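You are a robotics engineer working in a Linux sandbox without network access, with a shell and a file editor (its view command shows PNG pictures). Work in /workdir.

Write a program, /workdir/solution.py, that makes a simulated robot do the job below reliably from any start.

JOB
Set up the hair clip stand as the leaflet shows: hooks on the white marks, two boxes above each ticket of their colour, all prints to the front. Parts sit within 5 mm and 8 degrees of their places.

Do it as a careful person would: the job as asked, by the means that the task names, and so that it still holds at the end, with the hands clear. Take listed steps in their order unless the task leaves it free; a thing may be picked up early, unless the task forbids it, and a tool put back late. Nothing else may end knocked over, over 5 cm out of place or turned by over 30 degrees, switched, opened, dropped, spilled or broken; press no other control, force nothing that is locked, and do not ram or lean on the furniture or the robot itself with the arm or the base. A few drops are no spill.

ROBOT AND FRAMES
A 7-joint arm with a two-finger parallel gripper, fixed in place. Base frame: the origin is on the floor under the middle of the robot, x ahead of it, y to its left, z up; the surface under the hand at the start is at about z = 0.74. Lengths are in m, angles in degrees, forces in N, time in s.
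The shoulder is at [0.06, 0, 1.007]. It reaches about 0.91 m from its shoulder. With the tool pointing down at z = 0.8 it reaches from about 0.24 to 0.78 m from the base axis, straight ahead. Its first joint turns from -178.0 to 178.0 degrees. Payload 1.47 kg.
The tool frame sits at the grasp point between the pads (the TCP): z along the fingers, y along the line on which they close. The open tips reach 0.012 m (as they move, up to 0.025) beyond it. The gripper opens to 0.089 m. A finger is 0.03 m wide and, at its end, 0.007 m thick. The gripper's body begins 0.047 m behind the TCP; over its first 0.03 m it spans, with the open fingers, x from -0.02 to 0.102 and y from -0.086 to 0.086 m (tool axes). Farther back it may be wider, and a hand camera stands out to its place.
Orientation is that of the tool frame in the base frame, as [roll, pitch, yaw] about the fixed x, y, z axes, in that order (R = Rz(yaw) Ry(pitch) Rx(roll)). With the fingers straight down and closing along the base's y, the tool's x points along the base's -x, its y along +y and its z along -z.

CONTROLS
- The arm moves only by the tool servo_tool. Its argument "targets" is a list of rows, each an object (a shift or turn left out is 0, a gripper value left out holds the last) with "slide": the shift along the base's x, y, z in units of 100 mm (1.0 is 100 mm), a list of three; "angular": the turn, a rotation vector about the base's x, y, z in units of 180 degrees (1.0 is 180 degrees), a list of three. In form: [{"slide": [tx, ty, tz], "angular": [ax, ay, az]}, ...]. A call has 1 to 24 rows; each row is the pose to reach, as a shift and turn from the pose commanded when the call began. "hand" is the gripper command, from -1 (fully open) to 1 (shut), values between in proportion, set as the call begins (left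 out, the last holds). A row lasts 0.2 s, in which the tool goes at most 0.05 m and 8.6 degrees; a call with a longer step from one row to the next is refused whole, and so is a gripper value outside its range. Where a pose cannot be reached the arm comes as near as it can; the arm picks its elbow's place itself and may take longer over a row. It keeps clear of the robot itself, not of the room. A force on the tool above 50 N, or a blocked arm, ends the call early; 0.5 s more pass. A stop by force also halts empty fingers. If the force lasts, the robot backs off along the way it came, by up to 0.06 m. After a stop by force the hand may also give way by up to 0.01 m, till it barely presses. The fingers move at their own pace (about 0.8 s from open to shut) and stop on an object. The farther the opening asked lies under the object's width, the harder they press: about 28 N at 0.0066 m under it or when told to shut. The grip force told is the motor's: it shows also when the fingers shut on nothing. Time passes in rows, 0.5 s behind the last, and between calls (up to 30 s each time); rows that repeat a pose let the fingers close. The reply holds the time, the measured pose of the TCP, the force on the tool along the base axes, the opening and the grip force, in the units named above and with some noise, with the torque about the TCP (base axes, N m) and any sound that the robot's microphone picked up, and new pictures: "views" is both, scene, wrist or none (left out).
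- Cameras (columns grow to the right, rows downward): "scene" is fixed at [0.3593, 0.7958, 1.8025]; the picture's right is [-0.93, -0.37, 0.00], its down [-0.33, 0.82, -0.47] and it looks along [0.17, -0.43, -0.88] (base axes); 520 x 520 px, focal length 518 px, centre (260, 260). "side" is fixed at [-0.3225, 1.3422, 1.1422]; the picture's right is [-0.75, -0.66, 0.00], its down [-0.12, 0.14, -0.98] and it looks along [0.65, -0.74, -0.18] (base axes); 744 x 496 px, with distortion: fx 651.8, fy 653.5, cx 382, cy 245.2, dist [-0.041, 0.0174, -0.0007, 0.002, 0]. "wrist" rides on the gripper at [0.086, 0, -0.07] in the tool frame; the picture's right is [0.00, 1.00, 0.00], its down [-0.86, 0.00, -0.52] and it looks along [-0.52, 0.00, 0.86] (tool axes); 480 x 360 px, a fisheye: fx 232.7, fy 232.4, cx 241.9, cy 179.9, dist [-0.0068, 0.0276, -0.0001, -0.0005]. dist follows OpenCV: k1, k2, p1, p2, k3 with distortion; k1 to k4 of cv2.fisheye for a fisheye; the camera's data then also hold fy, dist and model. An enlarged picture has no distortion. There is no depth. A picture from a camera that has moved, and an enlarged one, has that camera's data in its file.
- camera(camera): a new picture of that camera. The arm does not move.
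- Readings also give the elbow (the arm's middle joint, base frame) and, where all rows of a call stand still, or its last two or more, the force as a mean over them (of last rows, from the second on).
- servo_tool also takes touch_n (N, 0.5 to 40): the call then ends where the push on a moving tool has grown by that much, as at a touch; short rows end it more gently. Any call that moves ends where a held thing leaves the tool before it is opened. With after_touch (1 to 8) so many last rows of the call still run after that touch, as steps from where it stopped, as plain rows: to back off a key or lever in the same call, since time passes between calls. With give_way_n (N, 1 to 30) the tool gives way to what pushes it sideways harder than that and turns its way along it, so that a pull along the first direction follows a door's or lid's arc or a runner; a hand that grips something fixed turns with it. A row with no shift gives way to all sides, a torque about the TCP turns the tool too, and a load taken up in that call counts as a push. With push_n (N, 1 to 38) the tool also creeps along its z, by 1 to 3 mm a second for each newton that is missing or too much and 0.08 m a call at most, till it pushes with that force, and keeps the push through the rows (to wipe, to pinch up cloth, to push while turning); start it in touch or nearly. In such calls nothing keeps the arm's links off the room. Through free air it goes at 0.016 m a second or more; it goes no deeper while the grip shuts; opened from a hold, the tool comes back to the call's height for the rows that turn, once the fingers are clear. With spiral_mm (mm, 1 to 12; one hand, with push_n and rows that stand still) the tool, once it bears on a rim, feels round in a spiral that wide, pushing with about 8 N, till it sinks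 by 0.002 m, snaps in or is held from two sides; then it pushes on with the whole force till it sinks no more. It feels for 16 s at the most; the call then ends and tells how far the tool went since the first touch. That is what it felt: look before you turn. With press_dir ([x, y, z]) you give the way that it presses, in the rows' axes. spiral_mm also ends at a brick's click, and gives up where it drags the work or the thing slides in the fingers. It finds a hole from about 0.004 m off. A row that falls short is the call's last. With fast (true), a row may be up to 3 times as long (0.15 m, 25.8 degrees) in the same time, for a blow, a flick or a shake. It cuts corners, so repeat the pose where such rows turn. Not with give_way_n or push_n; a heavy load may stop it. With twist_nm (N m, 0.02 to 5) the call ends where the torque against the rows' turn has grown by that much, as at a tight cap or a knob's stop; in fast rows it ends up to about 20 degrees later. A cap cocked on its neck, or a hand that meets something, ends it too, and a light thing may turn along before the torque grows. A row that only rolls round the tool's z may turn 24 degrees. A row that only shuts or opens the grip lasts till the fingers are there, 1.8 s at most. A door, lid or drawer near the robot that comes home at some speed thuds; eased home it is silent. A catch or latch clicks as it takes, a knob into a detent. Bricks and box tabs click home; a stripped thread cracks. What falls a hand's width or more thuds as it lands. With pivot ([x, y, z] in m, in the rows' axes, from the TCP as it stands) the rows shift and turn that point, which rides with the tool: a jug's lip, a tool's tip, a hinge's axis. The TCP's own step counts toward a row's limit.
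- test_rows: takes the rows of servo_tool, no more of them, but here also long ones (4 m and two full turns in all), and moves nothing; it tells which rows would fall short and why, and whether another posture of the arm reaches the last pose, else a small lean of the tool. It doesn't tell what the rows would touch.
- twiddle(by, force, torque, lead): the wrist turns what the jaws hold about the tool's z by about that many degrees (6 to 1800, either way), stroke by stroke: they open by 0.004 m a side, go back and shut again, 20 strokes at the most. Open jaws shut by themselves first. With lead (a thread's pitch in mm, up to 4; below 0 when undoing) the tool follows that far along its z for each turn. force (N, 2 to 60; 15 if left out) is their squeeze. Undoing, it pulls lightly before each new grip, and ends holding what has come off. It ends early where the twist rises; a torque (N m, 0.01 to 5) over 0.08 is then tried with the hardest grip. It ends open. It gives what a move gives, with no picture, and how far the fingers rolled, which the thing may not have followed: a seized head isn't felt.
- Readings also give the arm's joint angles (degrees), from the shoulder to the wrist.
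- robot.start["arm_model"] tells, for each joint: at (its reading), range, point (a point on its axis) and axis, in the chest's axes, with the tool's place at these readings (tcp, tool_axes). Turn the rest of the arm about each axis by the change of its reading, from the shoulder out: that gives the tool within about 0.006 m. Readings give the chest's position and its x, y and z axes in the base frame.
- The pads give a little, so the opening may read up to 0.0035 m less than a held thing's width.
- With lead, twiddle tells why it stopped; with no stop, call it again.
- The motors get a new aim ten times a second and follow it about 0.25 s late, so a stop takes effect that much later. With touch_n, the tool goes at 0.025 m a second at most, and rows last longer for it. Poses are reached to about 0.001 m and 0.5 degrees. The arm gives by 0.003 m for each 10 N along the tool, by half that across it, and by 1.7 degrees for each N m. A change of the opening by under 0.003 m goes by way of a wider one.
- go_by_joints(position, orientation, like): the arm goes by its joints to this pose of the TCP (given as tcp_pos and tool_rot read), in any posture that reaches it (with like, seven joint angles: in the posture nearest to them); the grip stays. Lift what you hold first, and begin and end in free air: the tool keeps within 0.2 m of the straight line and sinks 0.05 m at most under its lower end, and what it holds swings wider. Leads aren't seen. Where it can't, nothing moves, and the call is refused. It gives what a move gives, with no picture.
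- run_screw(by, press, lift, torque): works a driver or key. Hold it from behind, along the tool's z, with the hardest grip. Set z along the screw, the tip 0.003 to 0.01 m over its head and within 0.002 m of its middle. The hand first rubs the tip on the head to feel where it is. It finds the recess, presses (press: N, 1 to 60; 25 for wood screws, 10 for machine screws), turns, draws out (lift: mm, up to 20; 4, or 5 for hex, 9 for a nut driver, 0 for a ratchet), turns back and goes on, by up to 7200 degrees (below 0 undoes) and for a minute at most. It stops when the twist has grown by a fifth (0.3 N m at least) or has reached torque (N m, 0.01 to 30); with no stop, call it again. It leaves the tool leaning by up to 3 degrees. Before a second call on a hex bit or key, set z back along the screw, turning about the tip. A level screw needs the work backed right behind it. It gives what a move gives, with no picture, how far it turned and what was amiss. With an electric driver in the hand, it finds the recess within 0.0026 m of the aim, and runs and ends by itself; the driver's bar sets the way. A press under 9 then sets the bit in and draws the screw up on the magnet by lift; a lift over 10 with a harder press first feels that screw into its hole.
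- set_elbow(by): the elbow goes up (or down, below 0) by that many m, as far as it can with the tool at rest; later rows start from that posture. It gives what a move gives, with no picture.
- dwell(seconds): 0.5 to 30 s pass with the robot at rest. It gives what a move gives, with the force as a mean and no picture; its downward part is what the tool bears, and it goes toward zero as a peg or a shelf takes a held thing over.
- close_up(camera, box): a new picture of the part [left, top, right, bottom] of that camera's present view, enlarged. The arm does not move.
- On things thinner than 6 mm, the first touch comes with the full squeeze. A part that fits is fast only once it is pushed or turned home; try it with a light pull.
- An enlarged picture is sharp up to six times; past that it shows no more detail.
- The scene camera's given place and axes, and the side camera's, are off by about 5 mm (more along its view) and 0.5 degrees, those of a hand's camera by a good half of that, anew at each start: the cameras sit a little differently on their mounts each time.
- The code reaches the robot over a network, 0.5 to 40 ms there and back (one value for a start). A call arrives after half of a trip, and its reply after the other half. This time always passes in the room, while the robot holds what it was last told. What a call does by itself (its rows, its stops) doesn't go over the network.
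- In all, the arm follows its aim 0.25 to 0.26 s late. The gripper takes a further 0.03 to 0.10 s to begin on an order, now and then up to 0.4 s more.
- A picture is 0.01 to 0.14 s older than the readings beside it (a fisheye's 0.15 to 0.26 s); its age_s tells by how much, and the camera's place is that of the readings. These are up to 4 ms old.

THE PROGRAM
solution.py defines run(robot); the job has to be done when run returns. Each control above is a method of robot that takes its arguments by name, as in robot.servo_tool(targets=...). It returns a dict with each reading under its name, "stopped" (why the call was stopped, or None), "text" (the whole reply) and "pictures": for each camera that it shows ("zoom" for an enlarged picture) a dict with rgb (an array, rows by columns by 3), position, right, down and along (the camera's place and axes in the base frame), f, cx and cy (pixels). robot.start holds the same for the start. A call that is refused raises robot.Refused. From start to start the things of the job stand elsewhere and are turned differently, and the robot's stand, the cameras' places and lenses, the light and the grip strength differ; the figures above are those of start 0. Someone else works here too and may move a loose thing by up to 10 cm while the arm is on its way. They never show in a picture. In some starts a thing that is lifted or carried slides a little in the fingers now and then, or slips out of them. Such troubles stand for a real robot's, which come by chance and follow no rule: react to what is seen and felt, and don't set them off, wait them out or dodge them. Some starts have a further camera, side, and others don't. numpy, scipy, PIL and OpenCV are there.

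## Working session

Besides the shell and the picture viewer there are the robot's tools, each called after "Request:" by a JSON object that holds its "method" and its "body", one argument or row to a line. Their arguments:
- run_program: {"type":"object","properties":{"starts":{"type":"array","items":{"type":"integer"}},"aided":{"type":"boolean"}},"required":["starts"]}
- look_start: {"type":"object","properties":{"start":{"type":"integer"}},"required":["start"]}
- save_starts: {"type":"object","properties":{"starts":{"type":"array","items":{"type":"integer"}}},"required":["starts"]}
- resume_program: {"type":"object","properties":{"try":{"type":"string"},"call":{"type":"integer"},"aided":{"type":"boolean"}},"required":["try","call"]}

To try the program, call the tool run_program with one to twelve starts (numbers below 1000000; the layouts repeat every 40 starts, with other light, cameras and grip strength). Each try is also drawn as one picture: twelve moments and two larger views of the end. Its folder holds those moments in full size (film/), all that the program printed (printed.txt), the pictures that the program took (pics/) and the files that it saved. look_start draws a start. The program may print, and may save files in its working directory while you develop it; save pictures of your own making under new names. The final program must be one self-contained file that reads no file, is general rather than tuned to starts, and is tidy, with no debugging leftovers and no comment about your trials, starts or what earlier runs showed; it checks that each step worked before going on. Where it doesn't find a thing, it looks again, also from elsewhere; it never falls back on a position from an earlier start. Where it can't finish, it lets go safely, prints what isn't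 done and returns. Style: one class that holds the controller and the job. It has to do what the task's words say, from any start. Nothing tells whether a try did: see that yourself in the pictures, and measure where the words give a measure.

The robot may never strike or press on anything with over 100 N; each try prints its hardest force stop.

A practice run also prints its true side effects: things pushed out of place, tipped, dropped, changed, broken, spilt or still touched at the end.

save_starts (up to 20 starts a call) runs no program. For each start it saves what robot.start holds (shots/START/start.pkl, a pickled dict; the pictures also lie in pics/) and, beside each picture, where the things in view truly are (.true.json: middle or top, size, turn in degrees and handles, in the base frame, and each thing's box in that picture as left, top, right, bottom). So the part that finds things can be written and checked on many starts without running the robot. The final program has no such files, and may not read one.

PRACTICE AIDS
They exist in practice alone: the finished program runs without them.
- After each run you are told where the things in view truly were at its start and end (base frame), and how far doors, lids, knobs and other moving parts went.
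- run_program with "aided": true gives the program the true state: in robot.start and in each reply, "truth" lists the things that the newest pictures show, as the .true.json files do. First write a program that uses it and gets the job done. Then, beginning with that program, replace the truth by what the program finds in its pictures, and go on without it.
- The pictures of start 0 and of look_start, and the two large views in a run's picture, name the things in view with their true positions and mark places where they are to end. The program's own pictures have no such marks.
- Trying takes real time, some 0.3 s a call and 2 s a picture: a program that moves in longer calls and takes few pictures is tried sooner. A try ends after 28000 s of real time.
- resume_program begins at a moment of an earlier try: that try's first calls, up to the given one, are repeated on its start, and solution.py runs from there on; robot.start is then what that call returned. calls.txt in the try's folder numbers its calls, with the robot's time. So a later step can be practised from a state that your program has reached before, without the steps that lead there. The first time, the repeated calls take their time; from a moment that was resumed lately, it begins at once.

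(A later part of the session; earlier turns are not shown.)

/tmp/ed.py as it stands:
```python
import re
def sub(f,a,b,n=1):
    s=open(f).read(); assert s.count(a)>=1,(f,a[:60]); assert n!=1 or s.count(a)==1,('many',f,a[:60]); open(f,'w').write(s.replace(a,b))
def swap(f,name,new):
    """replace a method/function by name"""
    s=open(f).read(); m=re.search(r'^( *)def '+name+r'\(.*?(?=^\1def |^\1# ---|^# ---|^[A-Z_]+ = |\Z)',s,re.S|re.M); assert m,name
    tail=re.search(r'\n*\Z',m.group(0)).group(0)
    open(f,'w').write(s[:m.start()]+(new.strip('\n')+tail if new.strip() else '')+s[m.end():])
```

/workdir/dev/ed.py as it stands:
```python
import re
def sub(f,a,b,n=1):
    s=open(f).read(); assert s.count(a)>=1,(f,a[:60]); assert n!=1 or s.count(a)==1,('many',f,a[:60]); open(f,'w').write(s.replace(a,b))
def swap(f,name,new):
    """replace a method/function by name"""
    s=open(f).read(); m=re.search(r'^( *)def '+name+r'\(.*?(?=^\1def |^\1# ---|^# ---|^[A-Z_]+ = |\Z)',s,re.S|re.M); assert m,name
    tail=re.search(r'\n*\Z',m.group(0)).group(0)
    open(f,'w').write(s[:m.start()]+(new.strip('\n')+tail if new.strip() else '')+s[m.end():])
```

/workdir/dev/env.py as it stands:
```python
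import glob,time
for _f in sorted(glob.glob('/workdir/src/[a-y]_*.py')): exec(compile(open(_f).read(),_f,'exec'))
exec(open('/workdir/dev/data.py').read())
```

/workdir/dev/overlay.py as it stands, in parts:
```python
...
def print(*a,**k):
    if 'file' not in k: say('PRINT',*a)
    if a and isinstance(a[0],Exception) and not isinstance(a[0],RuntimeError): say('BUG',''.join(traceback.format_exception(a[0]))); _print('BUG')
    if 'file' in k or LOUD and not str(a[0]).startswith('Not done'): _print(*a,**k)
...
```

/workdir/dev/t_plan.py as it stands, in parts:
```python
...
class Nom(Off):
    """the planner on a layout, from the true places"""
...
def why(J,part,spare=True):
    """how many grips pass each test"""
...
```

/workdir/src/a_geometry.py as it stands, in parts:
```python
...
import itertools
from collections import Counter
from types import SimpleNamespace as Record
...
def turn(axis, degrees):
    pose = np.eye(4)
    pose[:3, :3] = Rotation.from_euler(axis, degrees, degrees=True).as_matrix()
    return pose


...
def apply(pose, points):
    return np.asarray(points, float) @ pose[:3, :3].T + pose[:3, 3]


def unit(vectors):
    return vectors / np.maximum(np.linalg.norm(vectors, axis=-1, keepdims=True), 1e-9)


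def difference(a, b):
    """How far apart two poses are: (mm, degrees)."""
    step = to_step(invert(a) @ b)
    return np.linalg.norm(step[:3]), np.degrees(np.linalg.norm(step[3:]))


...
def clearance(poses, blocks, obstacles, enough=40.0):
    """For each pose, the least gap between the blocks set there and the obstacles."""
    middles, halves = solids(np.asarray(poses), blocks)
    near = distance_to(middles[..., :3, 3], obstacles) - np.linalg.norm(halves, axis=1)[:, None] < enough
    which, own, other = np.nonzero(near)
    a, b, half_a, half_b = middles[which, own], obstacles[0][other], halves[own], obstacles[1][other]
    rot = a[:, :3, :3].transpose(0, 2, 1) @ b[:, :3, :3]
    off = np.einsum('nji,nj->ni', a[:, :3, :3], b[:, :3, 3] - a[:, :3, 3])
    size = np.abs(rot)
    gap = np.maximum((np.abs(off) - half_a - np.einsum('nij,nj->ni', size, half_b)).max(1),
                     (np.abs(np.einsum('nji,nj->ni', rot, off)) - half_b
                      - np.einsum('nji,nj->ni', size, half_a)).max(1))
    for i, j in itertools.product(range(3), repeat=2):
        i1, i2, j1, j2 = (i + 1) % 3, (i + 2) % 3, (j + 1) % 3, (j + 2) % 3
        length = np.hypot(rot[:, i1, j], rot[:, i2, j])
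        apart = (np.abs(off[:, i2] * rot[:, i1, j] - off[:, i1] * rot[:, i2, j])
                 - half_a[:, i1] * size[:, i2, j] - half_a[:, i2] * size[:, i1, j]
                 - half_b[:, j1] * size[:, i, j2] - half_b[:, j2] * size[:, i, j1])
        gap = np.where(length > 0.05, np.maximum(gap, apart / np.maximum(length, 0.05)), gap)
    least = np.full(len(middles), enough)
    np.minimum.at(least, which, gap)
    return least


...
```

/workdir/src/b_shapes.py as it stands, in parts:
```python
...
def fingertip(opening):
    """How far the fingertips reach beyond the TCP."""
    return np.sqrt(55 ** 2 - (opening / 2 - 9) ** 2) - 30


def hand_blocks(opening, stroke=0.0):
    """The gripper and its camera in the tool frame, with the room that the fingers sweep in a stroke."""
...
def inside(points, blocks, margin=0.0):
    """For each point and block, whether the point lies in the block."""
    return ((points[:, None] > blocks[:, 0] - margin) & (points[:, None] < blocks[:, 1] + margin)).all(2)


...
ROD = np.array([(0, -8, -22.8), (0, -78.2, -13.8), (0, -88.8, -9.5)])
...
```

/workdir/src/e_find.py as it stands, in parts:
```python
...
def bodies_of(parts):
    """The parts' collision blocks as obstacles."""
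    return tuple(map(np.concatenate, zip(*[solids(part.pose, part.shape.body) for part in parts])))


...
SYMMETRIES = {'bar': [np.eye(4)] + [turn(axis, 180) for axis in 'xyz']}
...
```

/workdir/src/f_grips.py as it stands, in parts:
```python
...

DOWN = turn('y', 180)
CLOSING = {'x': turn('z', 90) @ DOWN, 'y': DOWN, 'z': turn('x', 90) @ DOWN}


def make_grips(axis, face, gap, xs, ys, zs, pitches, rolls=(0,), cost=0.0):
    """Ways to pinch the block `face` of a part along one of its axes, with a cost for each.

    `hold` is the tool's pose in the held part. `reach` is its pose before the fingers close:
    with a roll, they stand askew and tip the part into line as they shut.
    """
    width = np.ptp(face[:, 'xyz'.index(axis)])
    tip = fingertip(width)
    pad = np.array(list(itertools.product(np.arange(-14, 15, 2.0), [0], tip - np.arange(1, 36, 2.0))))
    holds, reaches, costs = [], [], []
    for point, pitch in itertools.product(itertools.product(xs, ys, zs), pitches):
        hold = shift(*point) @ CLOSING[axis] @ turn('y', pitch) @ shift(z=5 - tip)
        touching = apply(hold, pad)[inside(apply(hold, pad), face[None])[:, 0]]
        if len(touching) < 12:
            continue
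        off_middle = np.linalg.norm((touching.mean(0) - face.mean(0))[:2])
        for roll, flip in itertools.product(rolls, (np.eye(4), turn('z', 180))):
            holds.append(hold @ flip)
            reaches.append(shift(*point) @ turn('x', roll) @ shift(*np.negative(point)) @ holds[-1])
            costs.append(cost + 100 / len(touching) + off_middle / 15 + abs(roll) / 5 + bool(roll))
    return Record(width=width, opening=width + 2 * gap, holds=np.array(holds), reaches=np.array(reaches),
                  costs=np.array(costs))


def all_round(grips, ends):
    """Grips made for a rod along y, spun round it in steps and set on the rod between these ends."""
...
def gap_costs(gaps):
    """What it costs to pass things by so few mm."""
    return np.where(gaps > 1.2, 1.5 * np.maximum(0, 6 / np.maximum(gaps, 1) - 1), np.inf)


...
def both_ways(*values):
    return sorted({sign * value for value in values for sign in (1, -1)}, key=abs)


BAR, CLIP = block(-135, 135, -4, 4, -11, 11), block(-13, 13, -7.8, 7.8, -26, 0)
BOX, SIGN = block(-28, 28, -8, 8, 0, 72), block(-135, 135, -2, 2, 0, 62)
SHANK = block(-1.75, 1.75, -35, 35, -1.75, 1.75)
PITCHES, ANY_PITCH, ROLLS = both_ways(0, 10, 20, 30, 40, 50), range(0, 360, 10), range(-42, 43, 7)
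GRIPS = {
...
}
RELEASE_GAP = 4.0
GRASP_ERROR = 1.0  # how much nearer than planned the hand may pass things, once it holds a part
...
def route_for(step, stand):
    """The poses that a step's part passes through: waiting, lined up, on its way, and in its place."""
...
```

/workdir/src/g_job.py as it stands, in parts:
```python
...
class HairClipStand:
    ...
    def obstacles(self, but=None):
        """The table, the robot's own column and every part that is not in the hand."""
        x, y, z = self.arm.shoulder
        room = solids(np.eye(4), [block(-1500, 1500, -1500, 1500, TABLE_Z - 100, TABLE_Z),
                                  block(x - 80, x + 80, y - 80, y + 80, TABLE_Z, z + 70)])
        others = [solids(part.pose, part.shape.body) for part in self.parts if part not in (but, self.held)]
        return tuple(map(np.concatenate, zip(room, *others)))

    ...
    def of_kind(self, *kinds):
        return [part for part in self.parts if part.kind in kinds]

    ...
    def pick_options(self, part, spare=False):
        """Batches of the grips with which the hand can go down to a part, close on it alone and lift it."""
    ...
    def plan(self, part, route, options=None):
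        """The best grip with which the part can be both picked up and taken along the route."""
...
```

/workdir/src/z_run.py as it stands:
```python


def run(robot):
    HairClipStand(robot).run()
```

Request:
{"method": "run_program", "body": {
  "starts": [26,28,21,49],
  "aided": true
}}

```text
start 26: the program ran to its end; ended at 630 s after 411 calls; force stops 0; side effects: none; picture: runs/024_start26/film.png
truly, at the start (base frame, m): peg stand middle [0.685, 0.003, 0.85], turned 55.0 degrees; hook bar middle [0.591, 0.39, 0.755], turned -6.0 degrees; header sign middle [0.624, -0.463, 0.775], turned -155.0 degrees; bar hook middle [0.456, 0.23, 0.773], turned 13.0 degrees; hair clip box middle [0.474, -0.269, 0.794], turned -87.0 degrees; hair clip box middle [0.606, -0.263, 0.794], turned -87.0 degrees; bar hook middle [0.51, 0.243, 0.773], turned 13.0 degrees; hair clip box middle [0.43, -0.272, 0.794], turned -87.0 degrees; hair clip box middle [0.562, -0.265, 0.794], turned -87.0 degrees; bar hook middle [0.563, 0.255, 0.773], turned 13.0 degrees; hair clip box middle [0.518, -0.267, 0.794], turned -87.0 degrees; hair clip box middle [0.65, -0.261, 0.794], turned -87.0 degrees; slotted carton middle [0.54, -0.266, 0.756], turned -87.0 degrees
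truly, at the end (base frame, m): peg stand middle [0.685, 0.003, 0.85], turned 55.0 degrees; hook bar middle [0.661, 0.021, 0.901], turned -125.0 degrees; header sign middle [0.605, -0.428, 0.753], turned -154.0 degrees; bar hook middle [0.694, -0.003, 0.898], turned 55.0 degrees; hair clip box middle [0.642, -0.071, 0.853], turned 55.0 degrees; hair clip box middle [0.661, -0.084, 0.854], turned 55.0 degrees; bar hook middle [0.743, 0.067, 0.898], turned 55.0 degrees; hair clip box middle [0.711, -0.015, 0.854], turned 55.0 degrees; hair clip box middle [0.691, -0.001, 0.853], turned 55.0 degrees; bar hook middle [0.644, -0.073, 0.898], turned 55.0 degrees; hair clip box middle [0.741, 0.069, 0.853], turned 59.0 degrees; hair clip box middle [0.76, 0.054, 0.854], turned 54.0 degrees; leaflet middle [0.857, 0.403, 0.873], turned -94.0 degrees; hook holder middle [0.503, 0.269, 0.762], turned 14.0 degrees
the sign slipped out of the fingers
there is no way to grip the sign
there is no way to grip the sign
DONE 630s b1 h1 h1 h1 b2 b1 b1 b1 b1 b1 s3

start 28: the program ran to its end; ended at 177 s after 100 calls; force stops 0; side effects: none; picture: runs/024_start28/film.png
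truly, at the start (base frame, m): peg stand middle [0.54, 0.27, 0.85], turned 23.0 degrees; hook bar middle [0.455, 0.762, 0.751], turned -14.0 degrees; header sign middle [0.518, -0.179, 0.775], turned 150.0 degrees; bar hook middle [0.318, 0.462, 0.773], turned 26.0 degrees; hair clip box middle [0.408, 0.044, 0.794], turned -93.0 degrees; hair clip box middle [0.54, 0.039, 0.794], turned -93.0 degrees; bar hook middle [0.367, 0.487, 0.773], turned 26.0 degrees; hair clip box middle [0.364, 0.046, 0.794], turned -93.0 degrees; hair clip box middle [0.496, 0.041, 0.794], turned -93.0 degrees; bar hook middle [0.417, 0.511, 0.773], turned 26.0 degrees; hair clip box middle [0.452, 0.042, 0.794], turned -93.0 degrees; hair clip box middle [0.584, 0.037, 0.794], turned -93.0 degrees; hook holder middle [0.354, 0.514, 0.762], turned 26.0 degrees
truly, at the end (base frame, m): peg stand middle [0.54, 0.27, 0.85], turned 23.0 degrees; hook bar middle [0.461, 0.788, 0.744], turned -15.0 degrees; header sign middle [0.518, -0.179, 0.775], turned 150.0 degrees; bar hook middle [0.318, 0.462, 0.773], turned 26.0 degrees; hair clip box middle [0.408, 0.044, 0.794], turned -93.0 degrees; hair clip box middle [0.54, 0.039, 0.794], turned -93.0 degrees; bar hook middle [0.367, 0.487, 0.773], turned 26.0 degrees; hair clip box middle [0.364, 0.046, 0.794], turned -93.0 degrees; hair clip box middle [0.496, 0.041, 0.794], turned -93.0 degrees; bar hook middle [0.417, 0.511, 0.773], turned 26.0 degrees; hair clip box middle [0.452, 0.042, 0.794], turned -93.0 degrees; hair clip box middle [0.584, 0.037, 0.794], turned -93.0 degrees; slotted carton middle [0.474, 0.042, 0.756], turned -93.0 degrees
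the bar slipped out of the fingers
there is no way to grip the bar
there is no way to grip the bar
DONE 177s b3 h0 h0 h0 b0 b0 b0 b0 b0 b0 s0

start 21: the program ran to its end; ended at 192 s after 105 calls; force stops 0; side effects: none; picture: runs/024_start21/film.png
truly, at the start (base frame, m): peg stand middle [0.533, 0.158, 0.85], turned 92.0 degrees; hook bar middle [0.517, 0.704, 0.751], turned 153.0 degrees; header sign middle [0.541, -0.228, 0.775], turned 169.0 degrees; bar hook middle [0.454, 0.484, 0.754], turned -143.0 degrees; hair clip box middle [0.345, -0.065, 0.794], turned -97.0 degrees; hair clip box middle [0.476, -0.08, 0.794], turned -97.0 degrees; bar hook middle [0.525, 0.432, 0.773], turned -24.0 degrees; hair clip box middle [0.302, -0.06, 0.794], turned -97.0 degrees; hair clip box middle [0.433, -0.075, 0.794], turned -97.0 degrees; bar hook middle [0.575, 0.41, 0.773], turned -24.0 degrees; hair clip box middle [0.389, -0.07, 0.794], turned -97.0 degrees; hair clip box middle [0.52, -0.085, 0.794], turned -97.0 degrees
truly, at the end (base frame, m): peg stand middle [0.533, 0.158, 0.85], turned 92.0 degrees; hook bar middle [0.526, 0.726, 0.744], turned 154.0 degrees; header sign middle [0.541, -0.228, 0.775], turned 169.0 degrees; bar hook middle [0.454, 0.484, 0.754], turned -143.0 degrees; hair clip box middle [0.345, -0.065, 0.794], turned -97.0 degrees; hair clip box middle [0.476, -0.08, 0.794], turned -97.0 degrees; bar hook middle [0.525, 0.432, 0.773], turned -24.0 degrees; hair clip box middle [0.302, -0.06, 0.794], turned -97.0 degrees; hair clip box middle [0.433, -0.075, 0.794], turned -97.0 degrees; bar hook middle [0.575, 0.41, 0.773], turned -24.0 degrees; hair clip box middle [0.389, -0.07, 0.794], turned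 -97.0 degrees; hair clip box middle [0.52, -0.085, 0.794], turned -97.0 degrees; slotted carton middle [0.411, -0.072, 0.756], turned -97.0 degrees; sign holder middle [0.541, -0.228, 0.75], turned -11.0 degrees
the bar slipped out of the fingers
the fingers did not close on the bar
there is no way to grip the bar
DONE 192s b3 h0 h0 h0 b0 b0 b0 b0 b0 b0 s0

start 49: the program ran to its end; ended at 542 s after 379 calls; force stops 0; side effects: none; picture: runs/024_start49/film.png
truly, at the start (base frame, m): peg stand middle [0.674, 0.137, 0.85], turned -172.0 degrees; hook bar middle [0.359, 0.347, 0.751], turned -86.0 degrees; header sign middle [0.642, -0.24, 0.775], turned 179.0 degrees; bar hook middle [0.49, 0.379, 0.773], turned 3.0 degrees; hair clip box middle [0.551, -0.077, 0.794], turned -101.0 degrees; hair clip box middle [0.68, -0.103, 0.794], turned -101.0 degrees; bar hook middle [0.544, 0.382, 0.773], turned 3.0 degrees; hair clip box middle [0.508, -0.069, 0.794], turned -101.0 degrees; hair clip box middle [0.637, -0.094, 0.794], turned -101.0 degrees; bar hook middle [0.619, 0.347, 0.752], turned -1.0 degrees; hair clip box middle [0.594, -0.086, 0.794], turned -101.0 degrees; hair clip box middle [0.724, -0.111, 0.794], turned -101.0 degrees; slotted carton middle [0.616, -0.09, 0.756], turned -101.0 degrees; sign holder middle [0.642, -0.24, 0.75], turned -1.0 degrees
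truly, at the end (base frame, m): peg stand middle [0.674, 0.137, 0.85], turned -172.0 degrees; hook bar middle [0.678, 0.108, 0.901], turned -172.0 degrees; header sign middle [0.682, 0.083, 0.971], turned -172.0 degrees; bar hook middle [0.587, 0.135, 0.898], turned -172.0 degrees; hair clip box middle [0.753, 0.178, 0.854], turned -172.0 degrees; hair clip box middle [0.757, 0.155, 0.853], turned -172.0 degrees; bar hook middle [0.756, 0.159, 0.898], turned -172.0 degrees; hair clip box middle [0.668, 0.167, 0.854], turned -172.0 degrees; hair clip box middle [0.671, 0.144, 0.853], turned -172.0 degrees; bar hook middle [0.671, 0.147, 0.898], turned -172.0 degrees; hair clip box middle [0.584, 0.155, 0.854], turned -172.0 degrees; hair clip box middle [0.587, 0.132, 0.853], turned -172.0 degrees; slotted carton middle [0.614, -0.09, 0.756], turned -101.0 degrees; hook holder middle [0.543, 0.412, 0.762], turned 3.0 degrees
DONE 542s b1 h1 h1 h1 b1 b1 b1 b1 b1 b1 s1
```

```bash
cd /workdir; for s in 28 21; do sed -n '/tickets/,$p' runs/024_start$s/trace.txt | grep -v "way margin\|Not done" | cut -c1-190 | head -32; echo; done; sed -n '/hover sign/,$p' runs/024_start26/trace.txt | grep -v "way margin\|Not done\|errs" | cut -c1-190 | head -30
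```

```text
[76] tickets ['purple', 'pink', 'orange']
[76] == REGRIP bar [455.6 763.7 750.9] [ -0.   -0.  -13.6] s=0.85/948
[76] == hover bar [455.6 763.7 750.9] [ -0.   -0.  -13.6] s=0.85/948 call 40
[86]   fit bar [456.1 762.7 750.9] [ -0.   -0.  -13.8] s=0.64/624 d [ 0.7 -0.8  0. ] [ 0.  -0.  -0.2] v [19, 20] ERR [ 0.9  1.  -0.1] y-14 t0
[86] plan cost 21.3 [-80. -12.  26.] [ 0.    0.62 -0.79] [  68.   56.    0.   73.   21.   15. -118.]
[88]   slide free end-goal [0.1 0.8 0.3] F [0.1 0.3 0.7] T [ 0.02 -0.03  0.03]
[90]   trim [-0.2  0.8  0.3] [-0.7 -0.   0.2]
[90]   TRUTH new hook bar [0.457, 0.767, 0.751] -14.0 12
[92]   grip 8.2 F [-0.4, 0.7, 1.3]
[92]   TRUTH new hook bar [0.461, 0.788, 0.744] -15.0 90
[93]   stopped: stopped in row 4: the held thing left the tool; th [-0.7, 0.3, 1.2] at [0.3748, 0.7704, 0.8043] call 50
[93] PRINT the bar slipped out of the fingers
[97]   slide free end-goal [-0.6 -0.2 -0.5] F [-0.3  0.3 -0. ] T [ 0.03  0.01 -0.01]
[108]   inspect v 21 stand 0.87 
[108]    errs 
[118] found bar holder [406.5 640.7 743.4] [   0.    0. -180.] s=0.82/140 c=0.99 v 25 ERR [-0.5 -0.7 -1.6] y0 t0
[118] found bar [461.  791.4 740.8] [ 30.3  -1.  165.6] s=0.70/904 c=0.73 v 25 ERR [ 0.8 -4.5 -1.1] y-15 t90
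[118] == REGRIP bar [461.  791.4 740.8] [ 30.3  -1.  165.6] s=0.70/904
[118] PRINT there is no way to grip the bar
[122]   slide free end-goal [-0.6 -0.2 -1.3] F [ 0.1  0.3 -0.2] T [ 0.02 -0.04 -0.01]
[132]   inspect v 28 stand 0.85 
[132]    errs 
[141] found bar holder [406.5 640.5 743.5] [  0.    0.  179.9] s=0.82/139 c=0.59 v 32 ERR [-0.5 -0.5 -1.5] y0 t0
[141] found no bar
[141] fallen bar [460.3 788.9 744.6] [-95.1  -0.  165.4] s=0.95/766 c=0.68 ERR [ 0.9 -0.5 -0.8] y-15 t90 v 32 3
[158] found no bar
[158] fallen bar [460.3 788.8 745.1] [-90.2  -0.1 165.4] s=0.90/1818 c=0.68 ERR [ 0.9 -1.1 -0.6] y-15 t90 v 32 7
[158] == REGRIP bar [460.3 788.8 745.1] [ 89.8  -0.1 165.4] s=0.90/1818
[158] PRINT there is no way to grip the bar
[169]   slide free end-goal [-0.6  0.8 -0.7] F [-0.4 -0.2  0.1] T [-0.02 -0.   -0.  ]
[177]   inspect v 39 stand 0.84 
[177]    errs 

[80] tickets ['purple', 'pink', 'orange']
[80] == hover bar [518.3 703.8 750.7] [ -0.    0.  152.7] s=0.88/1109 call 42
[89]   fit bar [518.5 703.7 750.7] [ -0.    0.  152.5] s=0.71/511 d [-0.2 -0.   0. ] [-0.  -0.  -0.2] v [19, 20] ERR [-1.4 -0.5 -0.3] y153 t0
[89] plan cost 16.5 [20. 11. 25.] [ 0.   -0.57 -0.82] [58. 55.  0. 72.  9. 18. 78.]
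[90]   trim [0.2 0.4 1. ] [-0.1 -0.  -0.4]
[92]   slide free end-goal [-0.4  0.1 -1. ] F [ 0.6 -0.3  0.2] T [ 0.05  0.02 -0.01]
[94]   trim [-0.1 -0.4 -1. ] [ 0.6  0.6 -0.1]
[94]   TRUTH new hook bar [0.521, 0.71, 0.751] 153.0 30
[95]   grip 8.0 F [-0.6, 0.3, 3.0]
[97] PRINT the bar slipped out of the fingers
[101]   slide free end-goal [-0.3  0.2  0.3] F [ 0.1 -0.   0.4] T [-0.01  0.02  0.01]
[110]   inspect v 21 stand 0.83 
[110]    errs 
[118] found bar holder [457.3 589.2 743.7] [  -0.     0.  -179.9] s=0.90/147 c=0.88 v 25 ERR [-1.3  0.8 -1.3] y0 t0
[118] found bar [520.2 712.  752. ] [  0.6   0.1 154.2] s=0.87/702 c=0.82 v 25 ERR [-1.1 -0.5  1. ] y154 t0
[118] == REGRIP bar [520.2 712.  752. ] [  0.6   0.1 154.2] s=0.87/702
[118] == hover bar [520.2 712.  752. ] [  0.6   0.1 154.2] s=0.87/702 call 67
[125]   fit bar [519.8 711.7 752. ] [  0.6   0.1 154. ] s=0.74/555 d [0.3 0.4 0. ] [ 0.  -0.  -0.2] v [28, 29] ERR [-0.8 -0.1  1. ] y154 t0
[125] plan cost 16.4 [-0. 13. 25.] [ 0.   -0.66 -0.75] [58. 56.  0. 75. 24. 10. 61.]
[127]   trim [-0.   0.7  0.2] [ 0.3 -0.6  0.3]
[129]   slide free end-goal [-0.3  0.3  0.5] F [-0.7 -0.3 -0.3] T [-0.   -0.04  0.01]
[129]   TRUTH new hook bar [0.526, 0.726, 0.744] 154.0 90
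[130]   grip 0.0 F [-0.4, 0.4, 0.1]
[130] PRINT the fingers did not close on the bar
[134]   slide free end-goal [-0.8  0.2 -0.8] F [-1.3 -0.4  0.3] T [ 0.    0.02 -0.01]
[143]   inspect v 30 stand 0.83 
[143]    errs 
[153] found bar holder [456.6 590.  743.9] [   0.     0.1 -179.9] s=0.86/148 c=0.89 v 34 ERR [-0.6  0.  -1.1] y0 t0
[153] found no bar
[153] fallen bar [526.8 726.7 745.5] [-103.    -0.   153.9] s=0.91/870 c=0.69 ERR [-0.4 -1.2 -1.3] y154 t90 v 34 3
[172] found no bar
[172] fallen bar [526.7 726.  745. ] [-92.5   0.  154. ] s=0.84/1865 c=0.69 ERR [-0.7 -1.  -0.4] y154 t90 v 34 7

[510] == hover sign [ 623.3 -464.2  775.7] [  -0.1    0.1 -154.6] s=0.93/199 call 347
[513]   TRUTH new small bubble bottle [0.571, -0.91, 0.799] 34.0 0
[516]   fit sign [ 623.9 -463.7  775.7] [  -0.1    0.1 -154.7] s=1.00/94 d [-0.7 -0.1 -0. ] [ 0.   0.  -0.1] v [127, 128] ERR [0.4 0.6 0.7] y-155 t0
[516] plan cost 3.0 [ 3.  0. 53.] [-0.17  0.   -0.98] [-43.  61.   0.  44.  10.  72. -71.]
[519]   slide free end-goal [ 0.5 -0.1  0.2] F [-0.2  0.4 -0.6] T [ 0.01 -0.02  0.02]
[520]   grip 3.8 F [-0.2, -0.2, 1.0]
[520]   TRUTH new header sign [0.605, -0.428, 0.753] -154.0 110
[523]   stopped: stopped in row 6: the held thing left the tool; th [1.2, 0.6, 0.5] at [0.6199, -0.4655, 0.8683] call 355
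[523] PRINT the sign slipped out of the fingers
[528]   slide free end-goal [-1.2  1.8  0.5] F [ 0.9 -0.6 -0.8] T [-0.04 -0.   -0.05]
[537]   inspect v 129 stand 0.83 ba 0.7 -0.3 1.8 s81 | ho -0.7 -0.2 3.8 s81 | ho -0.7 0.1 4.1 s83 | ho 0.2 -0.6 4.3 s86 | bo 0.6 -0.0 5.0 s84 | bo -0.0 -0.6 1.0 s78 | bo -0.4 0.1 1.3 s42 | b
[548] found sign holder [ 623.3 -463.5  750.8] [  -0.1   -0.  -154.4] s=0.61/267 c=0.87 v 133 ERR [0.8 0.1 0.8] y26 t0
[548] found no sign
[548] fallen sign [ 604.4 -428.2  753.6] [-110.3   -0.    25.6] s=0.94/233 c=0.65 ERR [-0.6 -0.5 -0.1] y-154 t110 v 133 3
[561]   TRUTH new small bubble bottle [0.486, -0.91, 0.799] 34.0 0
[568] found no sign
[568] fallen sign [ 604.5 -428.2  753.6] [-110.5   -0.1   25.6] s=0.86/620 c=0.81 ERR [-0.5 -0.6 -0.2] y-154 t110 v 133 7
[568]   print sign -2.65
[568] == REGRIP sign [ 604.5 -428.2  753.6] [ 110.5    0.1 -154.4] s=0.86/620
[568] PRINT there is no way to grip the sign
[576]   slide free end-goal [ 0.3  0.1 -1.4] F [ 0.9 -0.4 -0.5] T [0.02 0.03 0.01]
[584]   inspect v 140 stand 0.85 ba 0.7 -0.3 1.8 s81 | ho -0.6 -0.4 3.7 s81 | ho -0.8 -0.1 4.1 s83 | ho 0.9 0.8 4.3 s85 | bo 0.5 -1.4 5.0 s85 | bo -0.1 -0.6 1.0 s75 | bo -0.5 0.2 1.2 s45 | b
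[596] found sign holder [ 623.7 -463.6  750.6] [  -0.     0.  -154.4] s=0.52/280 c=0.83 v 144 ERR [0.5 0.4 0.6] y26 t0
[596] found no sign
[596] fallen sign [ 604.4 -428.3  753.6] [-110.3   -0.1   25.6] s=0.96/284 c=0.55 ERR [-0.6 -0.5 -0.2] y-154 t110 v 144 3
[614] found no sign
[614] fallen sign [ 604.4 -428.3  753.5] [-110.6   -0.    25.6] s=0.89/671 c=0.85 ERR [-0.6 -0.4 -0.2] y-154 t110 v 144 7
[614]   print sign -2.66
[614] == REGRIP sign [ 604.4 -428.3  753.5] [ 110.6    0.  -154.4] s=0.89/671
[614] PRINT there is no way to grip the sign
```

```bash
cd /workdir; python3 - <<'E'
exec(open('dev/ed.py').read())
f='src/f_grips.py'
swap(f,'make_grips','''
def straddle(section, reach, depth):
    """For fingers that reach so deep past a point, and a section's rim about that point: the middle and the span
    of what lies between them, and how far the tips overlap the corner that is met first."""
    across, along = section @ reach[:3, 1], section @ unit(reach[:3, 2] * [0, 1, 1])
    across, along = across[along < depth], along[along < depth]
    return (across.min() + across.max()) / 2, np.ptp(across), depth - along[[across.argmin(), across.argmax()]].min()


def make_grips(axis, face, gap, xs, ys, zs, pitches, rolls=(0,), cost=0.0):
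    """Ways to pinch the block `face` of a part along one of its axes, with a cost for each, grouped by opening.

    `hold` is the tool's pose in the held part. `reach` is its pose before the fingers close: with a
    roll, they stand askew, meet the part both at once and tip it into line as they shut.
    """
    width, groups = np.ptp(face[:, 'xyz'.index(axis)]), defaultdict(list)
    tip = fingertip(width)
    pad = np.array(list(itertools.product(np.arange(-14, 15, 2.0), [0], tip - np.arange(1, 36, 2.0))))
    corners = face[[0, 0, 1, 1, 0], 1:2] * [0, 1, 0] + face[[0, 1, 1, 0, 0], 2:] * [0, 0, 1]
    rim = np.concatenate(np.linspace(corners[:-1], corners[1:], 40))
    for y, z, pitch, roll in itertools.product(ys, zs, pitches, rolls):
        level = CLOSING[axis] @ turn('y', pitch) @ shift(z=5 - tip)
        askew, opening, extra = turn('x', roll) @ level, width + 2 * gap, cost
        if roll:
            sine = abs(level[0, 2])
            middle, span, overlap = straddle(rim - [0, y, z], askew, 5 * np.sqrt(1 - sine ** 2) + 15 * sine)
            if overlap < 5:
                continue
            askew, opening = askew @ shift(y=middle), np.ceil(span + 2 * max(2, gap - abs(roll) / 7))
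            extra += 1 + abs(roll) / 5 + 2 * max(0, 9 - overlap)
        for point in (shift(x, y, z) for x in xs):
            touching = apply(point @ level, pad)
            touching = touching[inside(touching, face[None])[:, 0]]
            if len(touching) >= 12:
                total = extra + 100 / len(touching) + np.linalg.norm((touching.mean(0) - face.mean(0))[:2]) / 15
                groups[opening] += [(point @ level @ flip, point @ askew @ flip, total) for flip in FLIPS]
    return [Record(width=width, opening=opening, **dict(zip(('holds', 'reaches', 'costs'), map(np.array, zip(*grips)))))
            for opening, grips in groups.items()]
''')
sub(f,"DOWN = turn('y', 180)\n","DOWN = turn('y', 180)\nFLIPS = np.eye(4), turn('z', 180)\n")
s=open(f).read(); a=s.index("PITCHES, ANY_PITCH, ROLLS"); b=s.index("RELEASE_GAP =")
s=s[:a]+'''PITCHES, ANY_PITCH = both_ways(0, 10, 20, 30, 40, 50), range(0, 360, 10)
ROLLS, BAR_DEPTHS = both_ways(0, 8, 16, 22, 27, 31, 35, 38, 41), (-3, 0, 2, 3.5, 5, 6, 7, 9)
GRIPS = {
    'bar': (make_grips('y', BAR, 7, both_ways(0, 20, 40), [0], BAR_DEPTHS, PITCHES[:9], ROLLS)
            + make_grips('z', BAR, 4.5, both_ways(0, 20, 40), both_ways(3, 4, 5, 6.5, 8, 10, 12), [0],
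                         [side + pitch for side in (0, 180) for pitch in PITCHES[:7]], cost=2)),
    'hook': (make_grips('y', CLIP, 5.5, both_ways(0, 4, 8), [0], (-9, -6, -3), PITCHES)
             + make_grips('y', CLIP, 4, both_ways(3, 7, 11), [0], (-8, -4, 0), both_ways(50, 60, 70), cost=2)),
    'box': (make_grips('x', BOX, 6, [0], both_ways(0, 3, 6, 9, 12), (50, 58, 64, 69), PITCHES)
            + make_grips('x', BOX, 6, [0], both_ways(5, 7, 9, 11), (42, 54), both_ways(40, 50, 60, 70), cost=2)),
    'sign': make_grips('y', SIGN, 8, both_ways(0, 20, 40), [0], (34, 44, 50), PITCHES),
}
# Further grips, good enough for turning a part over or for fetching it nearer.
SPARE_GRIPS = {
    'bar': (make_grips('y', BAR, 7, both_ways(80, 115), [0], BAR_DEPTHS, PITCHES, ROLLS)
            + make_grips('z', BAR, 4.5, both_ways(80, 115), both_ways(3, 4, 5, 6.5, 8, 10, 12), [0],
                         [side + pitch for side in (0, 180) for pitch in PITCHES], cost=2)),
    'hook': (make_grips('y', CLIP, 4, both_ways(0, 5, 9, 13), [0], (0, -4, -9, -16, -22, -26), ANY_PITCH, cost=2)
             + make_grips('x', CLIP, 4, [0], both_ways(0, 4, 8), (0, -4, -9, -16, -22, -26), ANY_PITCH, cost=3)
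             + [all_round(*make_grips('x', SHANK, 7, [0], (-20, 0, 14), (-1, 2), both_ways(0, 20, 40)), ROD[:2])]),
    'box': (make_grips('x', BOX, 6, [0], both_ways(0, 3, 5, 7, 9), (20, 36, 54), ANY_PITCH, cost=2)
            + make_grips('y', BOX, 6, both_ways(0, 12, 22), [0], (12, 36, 60), ANY_PITCH, cost=2)),
    'sign': [],
}
'''+s[b:]
open(f,'w').write(s)
sub('src/a_geometry.py',"import Counter","import Counter, defaultdict")
E
cat > /tmp/a.py <<'E'
import time; t=time.time()
exec(open('/workdir/dev/t_plan.py').read())
print(time.time()-t,[(g.opening,len(g.costs)) for g in GRIPS['bar']+SPARE_GRIPS['bar']])
for n in (4,5,6,8,11,14,16,18,19,21,27,28,31,33,35,37,38):
    J=Nom(n); b,=J.of_kind('bar'); t=time.time(); route=route_for(J.steps[0],J.stand); out=[]
    for spare in (0,1):
        c=[]
        for b.pose in [b.pose@s for s in SYMMETRIES['bar'][::3]]:
            if spare: c+=[(o.costs.min(),o.grips,o.chosen[o.costs.argmin()]) for o in J.pick_options(b,True)]
            else:
                p=J.plan(b,route)
                if p: c.append((p.cost,Record(opening=p.opening,holds=[p.hold],reaches=[p.reach]),0))
        if c:
            cost,g,i=min(c,key=lambda c:c[0]); h,r=g.holds[i],g.reaches[i]
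            out.append(f'cost {cost:.1f} open {g.opening} roll {difference(h,r)[1]:.0f} pitch {np.degrees(np.arcsin(h[0,2])):.0f} at {np.round(apply(h,[0,0,fingertip(8)-5]),1)}')
        else: out.append('none')
    print(n,*out,f'{time.time()-t:.0f}s',sep=' | ',flush=True)
E
python3 /tmp/a.py
```

```text
1.3080689907073975 [(np.float64(22.0), 2960), (np.float64(23.0), 2380), (np.float64(24.0), 4060), (np.float64(25.0), 980), (np.float64(21.0), 960), (np.float64(20.0), 520), (np.float64(19.0), 260), (np.float64(18.0), 20), (np.float64(31.0), 1620), (np.float64(22.0), 2528), (np.float64(23.0), 2256), (np.float64(24.0), 4656), (np.float64(25.0), 1040), (np.float64(21.0), 768), (np.float64(20.0), 416), (np.float64(19.0), 208), (np.float64(18.0), 16), (np.float64(31.0), 2128)]
4 | cost 13.3 open 20.0 roll 27 pitch 0 at [0. 0. 6.] | cost 13.3 open 20.0 roll 27 pitch 0 at [0. 0. 6.] | 1s
5 | cost 8.4 open 21.0 roll 16 pitch -20 at [0. 0. 9.] | cost 7.9 open 21.0 roll 16 pitch 20 at [0. 0. 9.] | 3s
6 | cost 7.2 open 22.0 roll 8 pitch 30 at [0. 0. 9.] | cost 5.5 open 22.0 roll 0 pitch -40 at [20.  0.  9.] | 3s
8 | cost 6.8 open 22.0 roll 8 pitch 30 at [0. 0. 9.] | cost 5.9 open 22.0 roll 0 pitch -40 at [0. 0. 9.] | 5s
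11 | cost 8.1 open 22.0 roll 8 pitch -30 at [20.  0.  9.] | cost 4.9 open 22.0 roll 0 pitch -40 at [20.  0.  9.] | 2s
14 | cost 14.3 open 21.0 roll 22 pitch 20 at [-40.   0.   9.] | cost 9.9 open 22.0 roll 0 pitch 50 at [-80.   0.   9.] | 1s
16 | cost 9.4 open 21.0 roll 22 pitch 10 at [0. 0. 5.] | cost 9.2 open 21.0 roll 22 pitch -10 at [0. 0. 5.] | 3s
18 | none | cost 24.7 open 20.0 roll 31 pitch 0 at [115.   0.   5.] | 0s
19 | cost 8.7 open 21.0 roll 16 pitch -20 at [0. 0. 9.] | cost 8.3 open 21.0 roll 16 pitch -20 at [0. 0. 9.] | 2s
21 | none | none | 0s
27 | cost 14.3 open 21.0 roll 22 pitch 20 at [-40.   0.   9.] | cost 13.3 open 21.0 roll 16 pitch 20 at [-80.   0.   9.] | 1s
28 | none | none | 0s
31 | cost 3.0 open 22.0 roll 0 pitch -30 at [0. 0. 7.] | cost 2.4 open 22.0 roll 0 pitch -30 at [0. 0. 7.] | 5s
33 | cost 5.5 open 23.0 roll 8 pitch 30 at [0. 0. 6.] | cost 4.6 open 22.0 roll 0 pitch -40 at [0. 0. 5.] | 9s
35 | cost 4.8 open 22.0 roll 0 pitch 40 at [0. 0. 9.] | cost 3.1 open 22.0 roll 0 pitch -40 at [0. 0. 9.] | 3s
37 | none | cost 26.0 open 19.0 roll 31 pitch 10 at [-115.    0.    9.] | 0s
38 | cost 5.9 open 23.0 roll 8 pitch -30 at [0. 0. 6.] | cost 5.2 open 23.0 roll 8 pitch -30 at [0. 0. 6.] | 11s
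```

```bash
cd /workdir; sed -i 's/<745\]/<750]/' dev/t_plan.py; cat > /tmp/a.py <<'E'
exec(open('/workdir/dev/t_plan.py').read())
J=Nom(21); b,=J.of_kind('bar'); why(J,b,False)
for roll in (31,35,38):
  for z in (3.5,5,6,7,9):
    for g in make_grips('y',BAR,7,[0],[0],[z],[0],[-roll]):
        P=b.pose@g.reaches[:1]
        print(roll,z,g.opening,np.round(g.reaches[0,:3,3],1),np.round(P[0,:3,2],2),clearance(P,hand_blocks(g.opening,g.opening-8),J.obstacles(but=b),8),clearance(P,hand_blocks(g.opening),bodies_of([b]),8),np.linalg.norm(P[:,:3,3]-150*P[:,:3,2]-J.arm.shoulder,axis=1))
E
python3 /tmp/a.py
```

```text
   bar 8.0 2960 2960 118 ik:118 others:0 self:0 12:0 30:0 60:0 lift:0
   bar 8.0 2380 2380 78 ik:78 others:0 self:0 12:0 30:0 60:0 lift:0
   bar 8.0 4060 4060 144 ik:144 others:0 self:0 12:0 30:0 60:0 lift:0
   bar 8.0 980 980 156 ik:156 others:0 self:0 12:0 30:0 60:0 lift:0
   bar 8.0 960 960 70 ik:70 others:0 self:0 12:0 30:0 60:0 lift:0
   bar 8.0 520 520 54 ik:54 others:0 self:0 12:0 30:0 60:0 lift:0
   bar 8.0 260 260 48 ik:48 others:24 self:0 12:0 30:0 60:0 lift:0
   bar 8.0 20 20 6 ik:6 others:6 self:0 12:0 30:0 60:0 lift:0
   bar 22.0 1620 0 0 ik:0 others:0 self:0 12:0 30:0 60:0 lift:0
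31 3.5 20.0 [-0.  10.2 20.4] [ 0.23  0.46 -0.86] [1] [1] [760.02]
31 5 20.0 [-0.  10.6 21.7] [ 0.23  0.46 -0.86] [2] [2] [759.44]
31 6 19.0 [-0.  10.8 22.6] [ 0.23  0.46 -0.86] [3] [2] [759.13]
31 7 19.0 [-0.  11.  23.4] [ 0.23  0.46 -0.86] [4] [2] [758.82]
35 3.5 20.0 [-0.  11.7 19.5] [ 0.26  0.51 -0.82] [0] [1] [750.96]
35 5 19.0 [-0.  12.  20.8] [ 0.26  0.51 -0.82] [1] [1] [750.47]
35 6 19.0 [-0.  12.2 21.6] [ 0.26  0.51 -0.82] [2] [1] [750.14]
35 7 18.0 [-0.  12.4 22.5] [ 0.26  0.51 -0.82] [3] [1] [749.81]
38 3.5 21.0 [-0.  12.6 18.7] [ 0.28  0.55 -0.79] [0] [1] [744.66]
38 5 20.0 [-0. 13. 20.] [ 0.28  0.55 -0.79] [0] [1] [744.15]
38 6 19.0 [-0.  13.2 20.8] [ 0.28  0.55 -0.79] [1] [1] [743.81]
38 7 19.0 [-0.  13.4 21.6] [ 0.28  0.55 -0.79] [2] [1] [743.47]
```

```bash
cd /workdir; python3 - <<'E'
exec(open('dev/ed.py').read())
sub('src/a_geometry.py',"np.full(len(middles), enough)","np.full(len(middles), enough, float)")
sub('src/f_grips.py',"np.where(gaps > 1.2, 1.5 * np.maximum(0, 6 / np.maximum(gaps, 1) - 1), np.inf)","np.where(gaps > 1.6, 1.5 * np.maximum(0, 6 / np.maximum(gaps - 0.5, 1) - 1), np.inf)")
sub('src/f_grips.py',"both_ways(0, 8, 16, 22, 27, 31, 35, 38, 41), (-3, 0, 2, 3.5, 5, 6, 7, 9)","both_ways(0, 8, 16, 22, 27, 31, 34, 36, 38, 40), (-3, 0, 2, 3.5, 5, 6, 7, 8, 9)")
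E
sed -i 's/>1.2\]/>1.6]/g' dev/t_plan.py
cat > /tmp/a.py <<'E'
exec(open('/workdir/dev/t_plan.py').read())
for n in (4,14,16,18,21,27,28,37):
    J=Nom(n); b,=J.of_kind('bar'); t=time.time(); route=route_for(J.steps[0],J.stand); out=[]
    for spare in (0,1):
        c=[]
        for b.pose in [b.pose@s for s in SYMMETRIES['bar'][::3]]:
            if spare: c+=[(o.costs.min(),o.grips,o.chosen[o.costs.argmin()]) for o in J.pick_options(b,True)]
            else:
                p=J.plan(b,route)
                if p: c.append((p.cost,Record(opening=p.opening,holds=[p.hold],reaches=[p.reach]),0))
        if c:
            cost,g,i=min(c,key=lambda c:c[0]); h,r=g.holds[i],g.reaches[i]
            out.append(f'cost {cost:.1f} open {g.opening} roll {difference(h,r)[1]:.0f} pitch {np.degrees(np.arcsin(h[0,2])):.0f} at {np.round(apply(h,[0,0,fingertip(8)-5]),1)}')
        else: out.append('none')
    print(n,*out,f'{time.time()-t:.0f}s',sep=' | ',flush=True)
E
python3 /tmp/a.py; tail -2 runs/024_start28/calls.txt; tail -2 runs/024_start26/calls.txt; grep -n "call 355" runs/024_start26/trace.txt; sed -n 355p runs/024_start26/calls.txt
```

```text
4 | cost 13.1 open 20.0 roll 27 pitch 0 at [0. 0. 5.] | cost 13.1 open 20.0 roll 27 pitch 0 at [0. 0. 5.] | 1s
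14 | cost 14.6 open 21.0 roll 22 pitch -20 at [40.  0.  9.] | cost 10.1 open 22.0 roll 0 pitch 50 at [-80.   0.   9.] | 1s
16 | cost 9.3 open 21.0 roll 22 pitch 10 at [0. 0. 6.] | cost 9.1 open 21.0 roll 22 pitch 10 at [0. 0. 6.] | 4s
18 | none | cost 25.6 open 20.0 roll 31 pitch 0 at [115.   0.   5.] | 0s
21 | cost 23.3 open 19.0 roll 34 pitch -10 at [0. 0. 9.] | cost 23.2 open 19.0 roll 34 pitch -10 at [0. 0. 9.] | 0s
27 | cost 14.6 open 21.0 roll 22 pitch -20 at [40.  0.  9.] | cost 13.3 open 21.0 roll 16 pitch -20 at [80.  0.  9.] | 1s
28 | none | cost 30.8 open 19.0 roll 34 pitch -10 at [115.   0.   9.] | 0s
37 | none | cost 26.2 open 20.0 roll 31 pitch 10 at [-115.    0.    8.] | 0s
99 177.2 s servo_tool
100 177.2 s close_up
410 630.0 s servo_tool
411 630.0 s close_up
223:[523]   stopped: stopped in row 6: the held thing left the tool; th [1.2, 0.6, 0.5] at [0.6199, -0.4655, 0.8683] call 355
355 522.7 s servo_tool
```

```bash
cd /workdir && ls && wc -l src/*.py dev/*.py && cat build.sh && ls runs | tail -20
```

```text
__pycache__
build.sh
dev
layouts.py
pics
runs
shots
solution.py
src
src_015
src_019
start0
v
   208 src/a_geometry.py
   113 src/b_shapes.py
    43 src/c_vision.py
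   121 src/d_fit.py
   106 src/e_fallen.py
   221 src/e_find.py
   178 src/f_grips.py
   852 src/g_job.py
     4 src/z_run.py
    62 dev/base.py
    53 dev/data.py
     8 dev/ed.py
     3 dev/env.py
    28 dev/geo.py
    10 dev/ins.py
     9 dev/judge.py
    19 dev/kin.py
    19 dev/m_hook.py
    24 dev/m_hook2.py
    18 dev/m_stand.py
    14 dev/m_stand2.py
   108 dev/meas.py
    14 dev/mont.py
   121 dev/overlay.py
    46 dev/shapefit.py
    18 dev/t_fallen.py
   123 dev/t_plan.py
    17 dev/x_bias.py
    16 dev/x_calib.py
    39 dev/x_drop.py
    21 dev/x_insp.py
    10 dev/x_leaf.py
    14 dev/x_print.py
  2660 total
#!/bin/bash
cd /workdir
if [ "$1" = final ]; then cat src/[a-y]_*.py src/z_run.py > solution.py
else cat src/[a-y]_*.py dev/overlay.py $1 > solution.py
 sed -i "s/^def say(\*a): .*/OUT=open('trace.txt','w')\ndef say(*a): print(f'[{Dev.now:.0f}]',*a,file=OUT,flush=True)/" solution.py
fi
python3 -c "import time;t=time.time();exec(open('solution.py').read());print('load',round(time.time()-t,1))"; rm -rf ov trace.txt
019_start13
019_start2
019_start4
019_start5
020_start1
020_start12
020_start25
020_start5
021_start10
021_start15
022_start3
022_start6
022_start8
022_start9
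023_start11
023_start9
024_start21
024_start26
024_start28
024_start49
```

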